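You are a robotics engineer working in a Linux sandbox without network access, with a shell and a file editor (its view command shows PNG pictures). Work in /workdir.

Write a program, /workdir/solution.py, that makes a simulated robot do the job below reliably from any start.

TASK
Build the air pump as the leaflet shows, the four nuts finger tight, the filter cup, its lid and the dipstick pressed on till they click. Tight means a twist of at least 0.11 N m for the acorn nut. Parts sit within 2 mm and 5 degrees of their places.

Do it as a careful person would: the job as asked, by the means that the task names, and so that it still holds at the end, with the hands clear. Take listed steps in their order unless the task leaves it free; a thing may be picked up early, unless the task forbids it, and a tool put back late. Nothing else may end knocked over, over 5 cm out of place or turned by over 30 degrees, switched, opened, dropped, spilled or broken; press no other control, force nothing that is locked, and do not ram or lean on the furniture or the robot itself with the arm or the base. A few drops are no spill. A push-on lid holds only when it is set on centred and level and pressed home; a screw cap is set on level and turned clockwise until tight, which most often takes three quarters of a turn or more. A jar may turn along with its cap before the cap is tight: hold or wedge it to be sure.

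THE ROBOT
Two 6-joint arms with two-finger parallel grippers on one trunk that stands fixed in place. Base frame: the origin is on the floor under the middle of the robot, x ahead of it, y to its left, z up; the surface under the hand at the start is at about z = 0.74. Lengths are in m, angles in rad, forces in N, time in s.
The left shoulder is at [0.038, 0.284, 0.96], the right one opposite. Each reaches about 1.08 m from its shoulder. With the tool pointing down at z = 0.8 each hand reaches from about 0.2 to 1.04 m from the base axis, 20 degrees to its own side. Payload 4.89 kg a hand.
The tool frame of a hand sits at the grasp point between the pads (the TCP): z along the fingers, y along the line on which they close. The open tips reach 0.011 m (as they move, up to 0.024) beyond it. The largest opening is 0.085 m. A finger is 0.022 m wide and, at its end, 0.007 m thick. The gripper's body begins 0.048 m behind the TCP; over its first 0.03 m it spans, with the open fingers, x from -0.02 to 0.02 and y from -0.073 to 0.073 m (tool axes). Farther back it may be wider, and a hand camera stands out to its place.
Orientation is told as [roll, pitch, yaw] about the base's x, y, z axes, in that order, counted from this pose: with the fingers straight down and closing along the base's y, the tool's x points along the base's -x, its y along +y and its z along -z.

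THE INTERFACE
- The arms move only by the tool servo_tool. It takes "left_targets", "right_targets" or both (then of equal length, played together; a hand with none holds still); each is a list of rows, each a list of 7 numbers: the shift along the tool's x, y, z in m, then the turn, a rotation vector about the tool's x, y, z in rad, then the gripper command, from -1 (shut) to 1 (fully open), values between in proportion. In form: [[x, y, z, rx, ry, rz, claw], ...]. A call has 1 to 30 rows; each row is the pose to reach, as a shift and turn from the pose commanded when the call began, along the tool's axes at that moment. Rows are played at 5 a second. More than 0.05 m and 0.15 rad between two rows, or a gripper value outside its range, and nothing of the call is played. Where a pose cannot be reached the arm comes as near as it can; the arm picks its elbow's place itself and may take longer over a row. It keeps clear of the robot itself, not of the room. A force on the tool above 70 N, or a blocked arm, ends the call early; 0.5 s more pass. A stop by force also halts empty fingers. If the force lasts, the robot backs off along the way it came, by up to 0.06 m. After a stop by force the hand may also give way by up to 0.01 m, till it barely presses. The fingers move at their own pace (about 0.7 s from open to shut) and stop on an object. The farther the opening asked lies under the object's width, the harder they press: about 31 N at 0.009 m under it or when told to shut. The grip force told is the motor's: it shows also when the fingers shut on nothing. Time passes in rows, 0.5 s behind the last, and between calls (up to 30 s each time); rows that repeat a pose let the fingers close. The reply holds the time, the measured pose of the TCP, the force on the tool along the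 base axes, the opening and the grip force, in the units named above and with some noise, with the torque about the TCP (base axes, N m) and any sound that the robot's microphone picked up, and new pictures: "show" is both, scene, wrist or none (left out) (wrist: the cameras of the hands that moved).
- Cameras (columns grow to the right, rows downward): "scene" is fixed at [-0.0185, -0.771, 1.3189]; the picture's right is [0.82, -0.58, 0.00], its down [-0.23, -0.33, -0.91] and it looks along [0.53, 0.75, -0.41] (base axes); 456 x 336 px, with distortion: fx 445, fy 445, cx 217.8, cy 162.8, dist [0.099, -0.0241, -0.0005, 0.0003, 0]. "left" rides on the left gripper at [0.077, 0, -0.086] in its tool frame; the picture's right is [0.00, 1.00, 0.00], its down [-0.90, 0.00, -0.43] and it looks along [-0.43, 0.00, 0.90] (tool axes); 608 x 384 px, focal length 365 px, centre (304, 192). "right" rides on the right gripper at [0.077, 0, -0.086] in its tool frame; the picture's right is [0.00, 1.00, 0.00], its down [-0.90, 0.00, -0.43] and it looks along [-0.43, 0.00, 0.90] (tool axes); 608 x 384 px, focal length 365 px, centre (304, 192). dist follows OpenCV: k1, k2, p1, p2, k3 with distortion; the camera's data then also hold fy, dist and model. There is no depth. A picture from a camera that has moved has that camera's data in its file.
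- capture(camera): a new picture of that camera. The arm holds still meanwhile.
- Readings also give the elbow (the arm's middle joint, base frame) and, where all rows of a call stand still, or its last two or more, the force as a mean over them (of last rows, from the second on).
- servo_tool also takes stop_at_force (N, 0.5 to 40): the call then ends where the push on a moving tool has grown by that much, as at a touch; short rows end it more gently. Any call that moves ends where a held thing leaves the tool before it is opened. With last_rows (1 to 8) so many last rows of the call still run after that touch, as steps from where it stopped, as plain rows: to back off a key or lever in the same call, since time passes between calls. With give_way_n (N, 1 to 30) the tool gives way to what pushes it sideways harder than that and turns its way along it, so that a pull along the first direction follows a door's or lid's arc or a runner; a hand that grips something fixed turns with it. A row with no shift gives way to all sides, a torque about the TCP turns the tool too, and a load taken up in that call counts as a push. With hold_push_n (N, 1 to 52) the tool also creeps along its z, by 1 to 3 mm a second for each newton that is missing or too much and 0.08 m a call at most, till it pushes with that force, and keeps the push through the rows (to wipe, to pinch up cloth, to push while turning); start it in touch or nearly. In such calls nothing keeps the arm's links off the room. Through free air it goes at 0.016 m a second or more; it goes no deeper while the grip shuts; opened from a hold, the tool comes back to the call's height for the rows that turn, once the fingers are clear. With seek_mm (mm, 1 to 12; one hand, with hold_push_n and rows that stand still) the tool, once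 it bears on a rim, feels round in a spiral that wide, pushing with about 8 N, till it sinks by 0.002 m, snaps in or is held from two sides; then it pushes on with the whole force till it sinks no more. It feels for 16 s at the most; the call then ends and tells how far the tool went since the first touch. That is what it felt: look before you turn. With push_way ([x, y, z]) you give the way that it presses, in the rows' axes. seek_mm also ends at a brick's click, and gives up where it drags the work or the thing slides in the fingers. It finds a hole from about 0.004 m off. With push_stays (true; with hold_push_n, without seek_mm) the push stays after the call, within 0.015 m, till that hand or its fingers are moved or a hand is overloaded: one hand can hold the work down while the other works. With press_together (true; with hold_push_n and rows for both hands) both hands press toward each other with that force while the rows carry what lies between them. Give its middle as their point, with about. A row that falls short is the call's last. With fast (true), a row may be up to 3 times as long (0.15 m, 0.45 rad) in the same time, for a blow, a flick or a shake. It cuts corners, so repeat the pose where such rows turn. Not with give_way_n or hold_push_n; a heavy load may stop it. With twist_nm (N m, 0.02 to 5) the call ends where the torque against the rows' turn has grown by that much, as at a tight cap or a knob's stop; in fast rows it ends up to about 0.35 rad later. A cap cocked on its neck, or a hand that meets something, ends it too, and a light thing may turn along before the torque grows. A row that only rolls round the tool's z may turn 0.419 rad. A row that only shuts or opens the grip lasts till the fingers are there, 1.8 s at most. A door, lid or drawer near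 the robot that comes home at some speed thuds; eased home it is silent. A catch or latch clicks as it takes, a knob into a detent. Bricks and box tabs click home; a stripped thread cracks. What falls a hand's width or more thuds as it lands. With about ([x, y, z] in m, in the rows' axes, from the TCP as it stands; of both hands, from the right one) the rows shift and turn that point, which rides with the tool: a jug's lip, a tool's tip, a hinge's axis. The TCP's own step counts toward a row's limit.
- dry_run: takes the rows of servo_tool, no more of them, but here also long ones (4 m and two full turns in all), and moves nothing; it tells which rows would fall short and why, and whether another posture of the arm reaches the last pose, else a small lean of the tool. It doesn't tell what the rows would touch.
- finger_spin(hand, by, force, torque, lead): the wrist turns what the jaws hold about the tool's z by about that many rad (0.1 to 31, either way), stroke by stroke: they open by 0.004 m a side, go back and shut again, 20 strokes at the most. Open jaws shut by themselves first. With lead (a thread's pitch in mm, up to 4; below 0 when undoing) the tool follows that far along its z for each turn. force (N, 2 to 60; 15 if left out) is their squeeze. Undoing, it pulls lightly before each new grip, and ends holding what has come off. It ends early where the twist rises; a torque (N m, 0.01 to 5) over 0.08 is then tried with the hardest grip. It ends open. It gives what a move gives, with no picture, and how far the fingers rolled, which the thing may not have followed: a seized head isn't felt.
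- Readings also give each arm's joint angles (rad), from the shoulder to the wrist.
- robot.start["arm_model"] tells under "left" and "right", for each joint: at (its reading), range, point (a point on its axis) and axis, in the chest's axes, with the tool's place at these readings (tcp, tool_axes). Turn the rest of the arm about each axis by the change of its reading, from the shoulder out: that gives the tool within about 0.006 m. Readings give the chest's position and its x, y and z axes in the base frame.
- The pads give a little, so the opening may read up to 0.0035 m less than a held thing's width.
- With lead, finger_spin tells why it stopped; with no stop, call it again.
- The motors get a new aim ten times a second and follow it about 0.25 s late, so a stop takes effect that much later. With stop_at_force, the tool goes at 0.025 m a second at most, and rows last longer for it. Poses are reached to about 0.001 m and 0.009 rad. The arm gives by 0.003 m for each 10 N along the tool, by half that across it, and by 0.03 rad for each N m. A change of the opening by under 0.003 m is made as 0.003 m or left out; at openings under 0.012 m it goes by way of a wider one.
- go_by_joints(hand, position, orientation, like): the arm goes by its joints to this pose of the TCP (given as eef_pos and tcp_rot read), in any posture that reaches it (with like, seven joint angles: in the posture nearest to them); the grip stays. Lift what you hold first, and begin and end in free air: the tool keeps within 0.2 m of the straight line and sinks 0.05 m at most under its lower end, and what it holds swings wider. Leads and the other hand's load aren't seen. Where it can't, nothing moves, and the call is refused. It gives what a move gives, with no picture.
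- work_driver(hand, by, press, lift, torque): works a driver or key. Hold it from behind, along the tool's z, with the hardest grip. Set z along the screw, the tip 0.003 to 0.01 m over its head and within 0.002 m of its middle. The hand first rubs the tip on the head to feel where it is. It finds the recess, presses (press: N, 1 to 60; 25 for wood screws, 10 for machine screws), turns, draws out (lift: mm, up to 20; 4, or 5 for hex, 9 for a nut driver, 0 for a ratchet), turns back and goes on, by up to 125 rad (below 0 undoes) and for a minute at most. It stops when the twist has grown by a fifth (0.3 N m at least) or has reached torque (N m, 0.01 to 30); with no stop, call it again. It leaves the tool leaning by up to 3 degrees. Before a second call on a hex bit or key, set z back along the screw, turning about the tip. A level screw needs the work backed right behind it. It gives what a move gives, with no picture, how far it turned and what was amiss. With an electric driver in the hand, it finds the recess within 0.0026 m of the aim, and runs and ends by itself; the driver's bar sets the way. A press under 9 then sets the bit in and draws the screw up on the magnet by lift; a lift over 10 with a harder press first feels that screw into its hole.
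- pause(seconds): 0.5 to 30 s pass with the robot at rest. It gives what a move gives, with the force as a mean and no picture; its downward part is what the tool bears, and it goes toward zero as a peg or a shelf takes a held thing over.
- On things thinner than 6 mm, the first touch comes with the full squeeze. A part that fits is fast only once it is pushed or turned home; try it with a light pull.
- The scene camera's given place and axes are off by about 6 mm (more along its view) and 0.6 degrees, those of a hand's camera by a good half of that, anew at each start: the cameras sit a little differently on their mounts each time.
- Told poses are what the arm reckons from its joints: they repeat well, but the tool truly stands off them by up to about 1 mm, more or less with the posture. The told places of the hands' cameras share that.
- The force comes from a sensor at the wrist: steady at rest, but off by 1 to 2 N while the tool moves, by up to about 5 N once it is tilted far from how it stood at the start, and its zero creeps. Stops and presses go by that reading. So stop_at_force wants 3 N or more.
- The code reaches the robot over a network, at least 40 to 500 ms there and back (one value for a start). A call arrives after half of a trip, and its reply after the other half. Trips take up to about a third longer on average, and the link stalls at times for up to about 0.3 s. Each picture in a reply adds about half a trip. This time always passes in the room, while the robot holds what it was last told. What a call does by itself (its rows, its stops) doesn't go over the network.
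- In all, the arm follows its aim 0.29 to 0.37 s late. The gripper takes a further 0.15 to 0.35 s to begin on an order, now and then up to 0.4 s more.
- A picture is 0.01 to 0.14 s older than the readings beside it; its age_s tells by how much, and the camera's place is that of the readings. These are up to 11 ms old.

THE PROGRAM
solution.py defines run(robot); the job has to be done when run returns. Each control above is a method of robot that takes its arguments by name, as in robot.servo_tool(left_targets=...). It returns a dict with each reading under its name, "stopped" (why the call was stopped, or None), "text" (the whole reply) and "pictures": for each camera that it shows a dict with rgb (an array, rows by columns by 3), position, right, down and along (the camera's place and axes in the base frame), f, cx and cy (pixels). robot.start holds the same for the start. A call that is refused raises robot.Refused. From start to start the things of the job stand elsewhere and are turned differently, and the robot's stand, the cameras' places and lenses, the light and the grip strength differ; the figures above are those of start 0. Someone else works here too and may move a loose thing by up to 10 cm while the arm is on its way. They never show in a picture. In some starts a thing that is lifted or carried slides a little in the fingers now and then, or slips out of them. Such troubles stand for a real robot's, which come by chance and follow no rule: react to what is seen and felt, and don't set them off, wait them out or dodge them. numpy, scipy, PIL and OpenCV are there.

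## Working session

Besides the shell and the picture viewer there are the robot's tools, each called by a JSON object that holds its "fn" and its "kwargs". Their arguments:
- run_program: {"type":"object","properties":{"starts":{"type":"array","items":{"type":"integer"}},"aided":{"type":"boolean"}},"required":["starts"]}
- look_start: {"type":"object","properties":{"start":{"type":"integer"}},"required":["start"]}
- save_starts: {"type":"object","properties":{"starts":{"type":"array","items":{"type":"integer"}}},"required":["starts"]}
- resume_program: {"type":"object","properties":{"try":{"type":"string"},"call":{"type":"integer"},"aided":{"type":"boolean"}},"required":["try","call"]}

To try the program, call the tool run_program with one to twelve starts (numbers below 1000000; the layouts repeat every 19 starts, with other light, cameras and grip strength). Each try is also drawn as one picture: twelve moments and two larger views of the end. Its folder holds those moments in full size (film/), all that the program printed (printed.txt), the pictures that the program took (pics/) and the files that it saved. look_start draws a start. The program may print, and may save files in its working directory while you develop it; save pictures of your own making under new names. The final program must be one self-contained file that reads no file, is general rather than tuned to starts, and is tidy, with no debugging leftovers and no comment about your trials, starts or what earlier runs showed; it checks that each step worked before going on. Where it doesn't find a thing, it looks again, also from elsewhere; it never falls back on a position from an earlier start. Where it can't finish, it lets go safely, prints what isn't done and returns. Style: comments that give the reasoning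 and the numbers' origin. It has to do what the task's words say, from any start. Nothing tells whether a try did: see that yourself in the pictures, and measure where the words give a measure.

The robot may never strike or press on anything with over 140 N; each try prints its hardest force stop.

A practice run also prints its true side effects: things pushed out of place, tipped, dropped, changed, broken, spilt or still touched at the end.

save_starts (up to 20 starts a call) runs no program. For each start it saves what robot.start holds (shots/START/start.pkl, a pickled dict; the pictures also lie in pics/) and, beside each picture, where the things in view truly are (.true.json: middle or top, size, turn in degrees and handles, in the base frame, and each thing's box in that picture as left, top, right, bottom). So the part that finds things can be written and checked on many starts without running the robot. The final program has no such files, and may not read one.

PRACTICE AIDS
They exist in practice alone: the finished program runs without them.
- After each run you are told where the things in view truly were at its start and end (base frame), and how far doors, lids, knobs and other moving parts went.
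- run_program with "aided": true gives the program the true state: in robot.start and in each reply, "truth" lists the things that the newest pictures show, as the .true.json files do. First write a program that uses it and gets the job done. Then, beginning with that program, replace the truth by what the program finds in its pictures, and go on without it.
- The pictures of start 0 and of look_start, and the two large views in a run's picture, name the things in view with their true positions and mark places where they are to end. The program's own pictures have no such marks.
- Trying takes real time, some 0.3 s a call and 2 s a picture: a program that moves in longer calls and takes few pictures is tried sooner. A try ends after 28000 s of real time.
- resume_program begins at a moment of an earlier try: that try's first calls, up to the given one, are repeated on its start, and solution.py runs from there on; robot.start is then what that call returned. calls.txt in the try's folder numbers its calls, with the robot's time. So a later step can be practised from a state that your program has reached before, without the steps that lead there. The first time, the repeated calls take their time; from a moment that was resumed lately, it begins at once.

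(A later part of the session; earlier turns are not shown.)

```bash
cd /workdir; ls; wc -l src/*.py dev/*.py
```

```text
dev
pics
runs
shots
solution.py
src
start0
v
   165 src/a_geometry.py
   328 src/b_arm.py
   383 src/c_vision.py
   118 src/d_parts.py
   213 src/e_bench.py
   232 src/f_grasps.py
   452 src/g_job.py
     2 dev/_state.py
    37 dev/ba.py
     6 dev/build.py
    44 dev/collect0.py
    16 dev/ds.py
    37 dev/env.py
    19 dev/geo.py
    66 dev/lib0.py
   101 dev/log.py
     7 dev/mkresume.py
     9 dev/mont.py
    72 dev/plan.py
    34 dev/pumpfit.py
    17 dev/reach.py
    20 dev/resume.py
     1 dev/stop.py
    18 dev/t1.py
     7 dev/t10.py
    15 dev/t11.py
     7 dev/t12.py
    16 dev/t13.py
    13 dev/t14.py
     7 dev/t15.py
    12 dev/t16.py
    12 dev/t17.py
     9 dev/t18.py
     7 dev/t19.py
    12 dev/t2.py
     8 dev/t20.py
    21 dev/t21.py
    11 dev/t22.py
    11 dev/t23.py
    13 dev/t24.py
    14 dev/t25.py
    19 dev/t26.py
    15 dev/t27.py
    21 dev/t28.py
    16 dev/t29.py
    61 dev/t3.py
     7 dev/t30.py
     5 dev/t31.py
    18 dev/t4.py
    13 dev/t5.py
    16 dev/t6.py
    73 dev/t7.py
    31 dev/t8.py
     7 dev/t9.py
  2894 total
```

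```bash
cd /workdir; cat src/g_job.py
```

```text
# ---------------------------------------------------------------------------------------------
# The job
# ---------------------------------------------------------------------------------------------
BENCH_HEIGHT = 0.74     # as the task tells it; the pump's fit corrects it
CLICK_FORCE = 34        # push fits take up to 30 N, and the sensor may be off by a few


class Job:
    def __init__(self, robot):
        self.robot = robot
        self.arms = [Arm(robot, "left"), Arm(robot, "right")]
        self.bench = None
        self.busy = None            # the arm that is over the bench
        self.held = None            # the part in its fingers
        self.hold = None
        self.last_seen = None       # where to look first for the part that is wanted

    # ----- moving and looking -----------------------------------------------------------------
    def solids(self, without=()):
        if self.bench is None:      # nothing on the bench is as high as the hands are at the start
            return Solids([block(pose(), (150, 2000), (-2000, 2000), (0, 1045))])
        return self.bench.solids(without)

    def use(self, arm):
        """Parks the other arm beside the bench, so that the two never meet."""
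        for other in self.arms:
            if other is not arm and self.busy in (other, None):
                other.travel(pose((0.35, 0.7 * other.side, 1.12), tool_axes(np.pi)), self.solids())
        self.busy = arm

    def look(self, arm, target, distance, tilt=15, earlier=(), without=()):
        """A view of a point, from about `tilt` degrees off the vertical and from another side than the earlier ones."""
        self.use(arm)
        solids, hand = self.solids(), gripper_balls(arm.opening)
        screens = self.solids(without)
        options = []
        for side, slant, farther in itertools.product(np.arange(0, 360, 30) * DEG, (0, 15, 30, 45), (0, 0.05, 0.11)):
            axes = tool_axes(side, (slant - 25.45) * DEG)
            camera = pose(axes=axes) @ arm.mount
            # The point is put a little above the picture's middle, clear of the fingers.
            sight = camera[:3, :3] @ unit(np.array([0, -0.1, 1]))
            tool = pose(target - (distance + farther) * sight - camera[:3, 3], axes)
            angles, now = arm.joints(tool), arm.joints(arm.aim)
            if angles is not None:
                alike = sum(max(0, 1 - angle_between(sight, target - view.eye) / (35 * DEG)) for view in earlier)
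                options.append((abs(slant - tilt) / 30 + 12 * farther + arm.strain(tool) + 4 * alike
                                + (0 if now is None else 0.1 * abs(angles - now)[5]), tool))
        options.sort(key=lambda option: option[0])
        probes = target + 0.008 * np.array([(0, 0, 0), (1, 0, 0), (-1, 0, 0), (0, 1, 0), (0, -1, 0)])
        for hidden_allowed in (0, 2, 5):
            for _, tool in options:
                hidden = screens.hide((tool @ arm.mount)[:3, 3], probes).sum() if hidden_allowed < 5 else 0
                if hidden <= hidden_allowed and arm.clearance(tool, hand, solids) > 0.008 and arm.path(arm.aim, tool, solids):
                    arm.travel(tool, solids)
                    return arm.picture()
        return None

    def nearest_arms(self, point):
        return sorted(self.arms, key=lambda arm: np.linalg.norm(apply(arm.mirror, arm.shoulder) - point)
                      - 0.15 * (arm is self.busy))

    def glance(self, target, distance, **how):
        """A list with the view of the first arm that can take it."""
        for arm in self.nearest_arms(target):
            view = self.look(arm, target, distance, **how)
            if view:
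                return [view.mask_fingers()]
        return []

    # ----- getting to know the bench ----------------------------------------------------------
    def find_pump(self):
        """The pump's pose to a few mm, from high above."""
        body = Shape([prism(slab(114, 140, 1, 0, x=-11), 6.3), prism(slab(74, 100, 12, 6), 80)])
        for x, y in ((0.55, 0.1), (0.8, 0.15), (0.55, -0.3), (0.55, 0.45), (0.35, 0), (0.8, -0.3)):
            for view in self.glance(np.array([x, y, BENCH_HEIGHT]), 0.52, tilt=0):
                tries = []
                for pixel in peaks(cv2.blur(view.paint("pump blue"), (91, 91)), 0.15, 61, 3):
                    spot = view.on_level(pixel, BENCH_HEIGHT + 0.02) - 0.02 * UP
                    for yaw in np.arange(-30, 31, 6) * DEG:
                        frame = view.centred(body, pose(spot, turn(z=yaw)), "pump blue")
                        for _ in range(2):
                            frame[:3, 3] = view.on_level(view.pixels(view.slide(PUMP, frame, 30)[:3, 3]), BENCH_HEIGHT)
                        frame = fit(PUMP, frame, [view], (0.01, 0.01, 0.005, 0, 0, 0.1))
                        tries.append((view.support(PUMP, frame), frame))
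                score, frame = max(tries, key=lambda scored: scored[0], default=(0, None))
                if score > 0.55:
                    return frame
        raise Failed("the pump is nowhere to be seen")

    def survey(self):
        """Measures the pump, both cameras' mounts, the fittings and the loose parts."""
        self.bench = Bench(self.find_pump())
        views = []
        for arm in self.nearest_arms(self.bench.spot(0, 0)):
            own, agreement = [], 0
            for tilt in (15, 30, 30, 30, 45, 45):
                own += filter(None, [self.look(arm, self.bench.spot(0, 0, 142), 0.25, tilt, own)])
                if len(own) >= 4:
                    pump, mount = calibrate(PUMP, self.bench.pump, own)
                    agreement = np.median([min(view.support(PUMP, pump), view.support(finger_shape(view.gap), view.tool))
                                           for view in own])
                    if agreement > 0.7:     # a true fit has about 0.8 of its edges borne out
                        break
            if agreement < 0.5:
                raise Failed(f"the {arm.name} camera does not show the pump as it should be")
            arm.mount = mount
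            if views:
                shift = self.bench.pump[:3, 3] - pump[:3, 3]
                arm.rebase(shift)
                for view in own:
                    view.tool, view.camera = shifted(view.tool, shift), shifted(view.camera, shift)
            else:
                self.bench = Bench(pump)
            for x, y in ((-130, 130), (60, 130), (60, 380), (-130, 380)):
                own += filter(None, [self.look(arm, self.bench.spot(x, y * arm.side), 0.36, 0)])
            views += [view.mask_fingers() for view in own]
        if not self.bench.measure_fittings(views):
            raise Failed("the board with the plates or the strip with the washers is not to be seen")
        self.bench.loose = self.bench.recognise(views, KINDS)
        # What is still missing may be hidden by the pump, and would be in the way there.
        for x, y in ((95, 0), (-95, 0)):
            if len(self.bench.loose) < sum(kind.count for kind in KINDS):
                self.bench.loose += self.bench.recognise(self.glance(self.bench.spot(x, y), 0.28, tilt=0),
                                                         KINDS, self.bench.loose)

    def find(self, kind):
        """The loose parts of a kind; if none is known, it is sought where it was last and then all over the bench."""
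        near = self.bench.spot(0, 0) if self.last_seen is None else self.last_seen
        spots = [self.bench.spot(x, y) for x, y in itertools.product((-130, 90), (0, -150, 150, -310, 310, -470, 450))]
        spots.sort(key=lambda spot: np.linalg.norm(spot - near))
        looks = [(near, 0.3, 0), (near, 0.25, 30)]
        looks += [(spot, 0.3, 0) for spot in spots] + [(spot, 0.22, 30) for spot in spots]
        views = []
        for target, distance, tilt in looks:
            if any(part.kind is kind for part in self.bench.loose):
                break
            views += self.glance(target, distance, tilt=tilt, earlier=views[-1:] if tilt else ())
            self.bench.loose += self.bench.recognise(views[-2:], KINDS, self.bench.loose)
        parts = [part for part in self.bench.loose if part.kind is kind]
        if not parts:
            raise Failed(f"no {kind.name} is to be seen")
        return parts

    def update(self, part, views):
        """Measures a loose part anew; one that the last view does not show is struck from the list."""
        others = [other for other in self.bench.loose if other is not part]
        found = locate(part.kind, part.frame, views)
        if len(views) == 1:
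            # At first sight from near by, other ways of lying are weighed too.
            rivals = self.bench.recognise(views, [part.kind], others)
            found = max([found] + [rival for rival in rivals if clash(rival, part)], key=score_of)
        if judge(part.kind, found.frame, views[-1:]) < 0.8 * SURE or any(clash(found, other) for other in others):
            self.bench.loose = others + self.bench.recognise(views[-1:], [part.kind], others)
            raise Mishap(f"the {part.kind.name} is not where it was")
        part.frame, part.score = found.frame, found.score

    # ----- taking and putting down ------------------------------------------------------------
    def choose(self, parts, seat):
        """Which of these parts to take, how, and whether straight to the seat."""
        arms = sorted(self.arms, key=lambda arm: arm is not self.busy)
        for way in (Planner.to_seat, Planner.to_stand, Planner.to_open_spot):
            for part in sorted(parts, key=lambda part: part.lying):
                if part.kind is seat.kind or way is Planner.to_open_spot:
                    transfer = way(Planner(self.bench, arms, part, seat), part)
                    if transfer:
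                        return transfer, part, way is Planner.to_seat
        return None, parts[0], False

    def fetch(self, seat):
        """Takes a part for a seat; gives the pose to put it down at if it cannot go straight there."""
        transfer, part, _ = self.choose(self.find(seat.kind), seat)
        self.last_seen = part.waist
        arms = [transfer.arm] if transfer else self.nearest_arms(part.waist)
        view = next(filter(None, (self.look(arm, part.waist, 0.16 + part.kind.width * MM / 2, without=[part])
                                  for arm in arms)), None)
        if view is None:
            raise Mishap(f"no camera can be brought to the {part.kind.name}")
        self.update(part, [view.mask_fingers()])
        transfer, part, straight = self.choose([part], seat)
        if transfer is None:        # what lies closest to it has to go first
            near = sorted((other for other in self.bench.loose if 0 < math.dist(other.waist, part.waist) < 0.08),
                          key=lambda other: math.dist(other.waist, part.waist))
            transfer, part, straight = self.choose(near or [part], seat)
        if transfer is None:
            raise Failed(f"there is no way to grip the {seat.kind.name} where it lies")
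        self.use(transfer.arm)
        self.take(part, transfer, view)
        return None if straight else transfer.goal

    def take(self, part, transfer, first_view):
        """Looks at a part once more from just above, grips it and lifts it."""
        arm, hold, kind = transfer.arm, transfer.hold, part.kind
        arm.opening = transfer.opening
        depth = depth_of(kind, hold)
        arm.travel(backed(part.frame @ hold.tool, max(0.04, depth + 0.02)), self.solids())
        self.update(part, [first_view, arm.picture().mask_fingers()])
        tool = part.frame @ hold.tool
        arm.settle(backed(tool, depth + 3 * MM))
        # A thin part on a flat top is taken with the finger tips on that top. They reach farther
        # as they close, so the hand draws back by that much after the touch.
        growth = tip_reach(hold.width) - tip_reach(transfer.opening)
        tips = moved_balls(backed(tool, -1.5 * MM), gripper_balls(hold.width)[0])
        grounded = kind.height < 3 * MM and self.solids([part]).clearance(tips) < -0.5 * MM
        touched = arm.feel((depth + 3 * MM + grounded * (growth + 2 * MM)) * tool[:3, 2], 5)
        if touched and (tool[:3, 3] - arm.measured[:3, 3]) @ tool[:3, 2] > 2 * MM:
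            raise Mishap(f"a finger met something over the {kind.name}")
        if touched and growth > 1.2 * MM:
            arm.play([backed(arm.aim, growth - 0.7 * MM)])
        arm.grip(hold.width - 10 * MM)
        # The pads give by up to 3.5 mm, and a part may turn in them to its narrowest.
        widths = [hold.width, *([kind.width * MM] if hold.rough else []), *([kind.crosswise * MM] if kind is NUT else [])]
        if not min(widths) - 4 * MM < arm.gap < max(widths) + 2 * MM:
            raise Mishap(f"the fingers did not close on the {kind.name}")
        # The pads have drawn the part to their middle.
        gripped = inverse(arm.measured) @ part.frame
        gripped[1, 3] -= apply(gripped, kind.waist * MM * UP)[1]
        self.bench.loose.remove(part)
        self.held, self.hold = part, dataclasses.replace(hold, tool=inverse(gripped), width=arm.gap)
        arm.load = moved_balls(gripped, np.vstack([box_balls(x, y, z, 9, 1) for x, y, z, _ in kind.boxes()]))
        arm.move(shifted(arm.aim, 0.025 * UP))

    def still_held(self):
        """Empty fingers close on to the opening asked, 10 mm under the part's width."""
        return self.held is not None and self.busy.gap > self.hold.width - 3.5 * MM

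    def look_in_hand(self):
        """Measures how the part sits in the fingers, since it may have slid on the way."""
        arm, kind = self.busy, self.held.kind
        view = arm.picture().mask_fingers()
        arm.unloaded = np.array(arm.reading("mean force"))
        if not self.still_held():
            raise Mishap(f"the {kind.name} has slipped out of the fingers")
        if not self.hold.rough:
            frame = in_fingers(kind, view.tool @ inverse(self.hold.tool), view)
            self.hold = dataclasses.replace(self.hold, tool=inverse(frame) @ view.tool)

    def let_go(self):
        """Opens just enough and rises clear of the part."""
        arm, rise = self.busy, depth_of(self.held.kind, self.hold) + 8 * MM
        arm.grip(self.hold.width + 7 * MM)
        self.held, arm.load = None, None
        arm.move(shifted(arm.aim, rise * UP))

    def put_down(self, goal):
        """Sets the held part down by feel, where it is to rest at this pose."""
        arm, part = self.busy, self.held
        above = shifted(goal, 0.014 * UP)
        arm.travel(above @ self.hold.tool, self.solids())
        self.look_in_hand()
        arm.move(above @ self.hold.tool)
        arm.feel(-0.02 * UP, 4)
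        part.frame = goal
        self.last_seen = part.waist
        self.bench.loose.append(part)
        self.let_go()

    def recover(self):
        """Frees the hand after a mishap; a part that it still holds is put back where it lay."""
        arm = self.busy
        arm.ease()
        if self.held and not self.still_held():
            self.last_seen = np.array([*arm.measured[:2, 3], self.bench.height])
            self.held, arm.load = None, None
        if not self.held:
            arm.grip(max(arm.opening, arm.gap + 6 * MM))
        arm.move(shifted(arm.aim, 0.04 * UP))
        if self.held:
            self.put_down(self.held.frame)

    # ----- setting in -------------------------------------------------------------------------
    def set_in(self, seat):
        """Brings the held part over its seat and lowers it by feel; tells whether it got all the way."""
        arm = self.busy
        # The part never sits in the fingers quite as planned. The last way is felt, so it may be a little tighter.
        tight = self.bench.solids(slack=1.5 * MM)
        for _ in range(3):
            _, goal = release_pose(arm, self.hold, seat, self.solids())
            if goal is None:
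                _, goal = release_pose(arm, self.hold, seat, tight)
            if goal is None:
                break
            over = pose(seat.raised(seat.entry + 7)[:3, 3], goal[:3, :3])
            arm.travel(over @ self.hold.tool, self.solids())
            self.look_in_hand()
            if best_place(arm, self.hold, goal[None], tight)[1] is None:
                continue
            arm.settle(over @ self.hold.tool)
            if self.lower(seat, goal):
                return goal[2, 3] < seat.frame[2, 3] + 1.5 * MM
            arm.move(over @ self.hold.tool)
        raise Mishap(f"the {seat.kind.name} does not go onto its seat")

    def lower(self, seat, goal):
        """Feels the held part down to a pose; tells whether it got there."""
        def lacking():
            return (arm.measured @ inverse(self.hold.tool))[2, 3] - goal[2, 3]

        arm = self.busy
        # A nut stops on the start of the thread, and what clicks stops 4 mm over its seat.
        enough = (seat.entry - 1 if seat.kind is NUT else 5.5 if seat.clicks else 1.5) * MM
        for _ in range(3):
            before = lacking()
            arm.feel(-(before + 1.5 * MM) * UP, 5)
            if lacking() < enough or lacking() > before - 1.5 * MM:
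                break
        if lacking() > enough and seat.kind is not NUT:
            arm.press(10, seek_mm=3)
        if not self.still_held():
            raise Mishap(f"the {seat.kind.name} has slipped out of the fingers")
        return lacking() < enough + (2.5 * MM if seat.kind is NUT else 0)

    def screw_on(self, seat):
        """Runs the held nut down its stud till the twist is well over the 0.11 N m that count as tight."""
        arm, hold = self.busy, self.hold
        self.held, arm.load = None, None
        for _ in range(6):
            # M8 has a pitch of 1.25 mm. Each call ends with the fingers open.
            arm.note(self.robot.finger_spin(hand=arm.name, by=20, force=20, torque=0.2, lead=1.25))
            arm.aim, arm.opening, arm.sureness = arm.measured, arm.gap, 0
            if arm.reply["stopped"]:
                break
        reason, lacking = str(arm.reply["stopped"]), (arm.measured @ inverse(hold.tool))[2, 3] - seat.frame[2, 3]
        arm.move(shifted(arm.aim, 0.025 * UP))
        return "torque asked" in reason and lacking < 2.5 * MM

    def tamp(self, seat):
        """Presses a part home with the finger tips on its top; tells whether it clicked."""
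        kind = seat.kind
        top = kind.shape.bodies[0 if kind is HEAD else -1][:, 2].max() * UP
        holds = [hold_at(top, turn(x=lean * DEG) @ FROM_ABOVE, seat.span, 0, -11 * abs(np.sin(lean * DEG)), 0)
                 for lean in (0, 9, -9, 18, -18, 27, -27)]
        solids = self.solids()
        plans = [(*release_pose(arm, hold, seat, solids), arm, hold) for arm in self.arms for hold in holds]
        _, goal, arm, hold = min(plans, key=lambda plan: plan[0] - 0.5 * (plan[2] is self.busy))
        if goal is None:
            return False
        self.use(arm)
        arm.opening, heard = hold.width, len(arm.sounds)
        over = pose(seat.raised(min(seat.entry, 60) + 10)[:3, 3], goal[:3, :3]) @ hold.tool
        arm.travel(over, solids)
        arm.tare()
        if arm.feel((goal @ hold.tool)[:3, 3] - over[:3, 3] - 1.5 * MM * UP, 5):
            arm.press(CLICK_FORCE if seat.clicks else 10)
        arm.move(over)
        return len(arm.sounds) > heard

    def seen_on(self, seat):
        """The part as pictures show it on its seat, or None."""
        kind, views = seat.kind, []
        for tilt in (30, 15, 30):
            views += self.glance(apply(seat.frame, kind.height * UP), 0.17, tilt=tilt, earlier=views)
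            if views:
                frame = fit(kind.shape, seat.frame, views, (0.001, 0.001, 0.002, 0.02, 0.02, 0.3 if kind is NUT else 0.01))
                off = inverse(seat.frame) @ frame
                # Heights are seen less surely than places, and a part that hangs on its guides is far higher.
                if (judge(kind, frame, views) > 0.35 and np.hypot(*off[:2, 3]) < 2 * MM and abs(off[2, 3]) < 3 * MM
                        and angle_between(off[:3, 2], UP) < 4 * DEG):
                    return Part(kind, frame)
        return None

    def fasten(self, seat):
        """Puts the held part on its seat for good; gives it as it is seen there."""
        arm = self.busy
        heard = len(arm.sounds)
        self.last_seen = seat.frame[:3, 3] * (1, 1, 0) + self.bench.height * UP
        self.set_in(seat)
        if seat.kind is NUT:
            fast = self.screw_on(seat)
        else:
            if seat.clicks:
                arm.press(CLICK_FORCE)
            fast = not seat.clicks or any("snap" in sound or "click" in sound for sound in arm.sounds[heard:])
            self.let_go()
            fast = fast or self.tamp(seat)
        part = self.seen_on(seat)
        if part is None and seat.kind is not NUT:
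            self.tamp(seat)
            part = self.seen_on(seat)
        if part is None:
            raise Mishap(f"the {seat.kind.name} is not on its seat")
        if not fast:
            raise Failed(f"the {seat.kind.name} is on, but not fast")
        return part

    def install(self, seat):
        """Gets a part onto a seat, by way of the bench where needed; gives its pose there."""
        self.last_seen, troubled = None, False
        for arm in self.arms:
            arm.shunned.clear()
        for _ in range(12):
            try:
                if troubled:
                    self.recover()
                    troubled = False
                stopover = self.fetch(seat)
                if stopover is None:
                    self.bench.built.append(self.fasten(seat))
                    return self.bench.built[-1].frame
                self.put_down(stopover)
            except Mishap as mishap:
                print(f"Trying again: {mishap}.")
                self.busy.shunned.append(self.busy.bound_for)
                troubled = True
        raise Failed(f"the {seat.kind.name} could not be fitted")

    def build(self):
        """The leaflet's steps. Heights are those of the parts' undersides over the bench."""
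        def at(x, y, z, base=None):
            middle = self.bench.spot(0, 0) if base is None else base[:3, 3]
            return pose((*middle[:2], self.bench.height), self.bench.pump[:3, :3]) @ pose(np.array([x, y, z]) * MM)

        def stack(kind, z):
            return self.install(Seat(kind, at(0, 0, z), STUD_TOP - z, 44))

        stack(BASE_GASKET, DECK)
        stack(CYLINDER, 86)
        stack(COPPER_GASKET, 146)
        valve_plate = stack(VALVE_PLATE, 148)
        self.install(Seat(INTAKE_VALVE, at(0, POCKET, 151, valve_plate), 5, 0))
        self.install(Seat(OUTLET_VALVE, at(0, -POCKET, 151, valve_plate), 5, 0))
        stack(HEAD_GASKET, 156)
        head = stack(HEAD, 157.5)
        for x, y in STUDS:
            self.install(Seat(WASHER, at(x, y, 183.5), STUD_TOP - 183.5, 10))
        for x, y in STUDS:
            self.install(Seat(NUT, at(x, y, 185.1), STUD_TOP - 185.1, 0, leans=(0,)))
        cup = self.install(Seat(CUP, at(0, SPIGOT, 183.5, head), 7.5, 28, clicks=True))
        self.install(Seat(ELEMENT, at(0, 0, 192.5, cup), 9.5, 14))
        self.install(Seat(LID, at(0, 0, 193.5, cup), 22, 15, clicks=True))
        self.install(Seat(DIPSTICK, at(TUBE, 0, 15.2), 46, 0, clicks=True, leans=(27, -27, 36, -36, 45, -45)))

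    def withdraw(self):
        """Puts down what is still held and takes the hands away."""
        try:
            if self.held:
                self.recover()
            self.use(None)
        except (Failed, Mishap) as trouble:
            print(f"The hands stay where they are: {trouble}.")


def run(robot):
    job = Job(robot)
    try:
        job.survey()
        job.build()
        print("The pump is built.")
    except (Failed, Mishap, robot.Refused) as trouble:
        built = [part.kind for part in job.bench.built] if job.bench else []
        print(f"Stopped: {trouble}.")
        print("Not fitted: " + ", ".join(kind.name for kind in KINDS if built.count(kind) < kind.count) + ".")
    job.withdraw()
```

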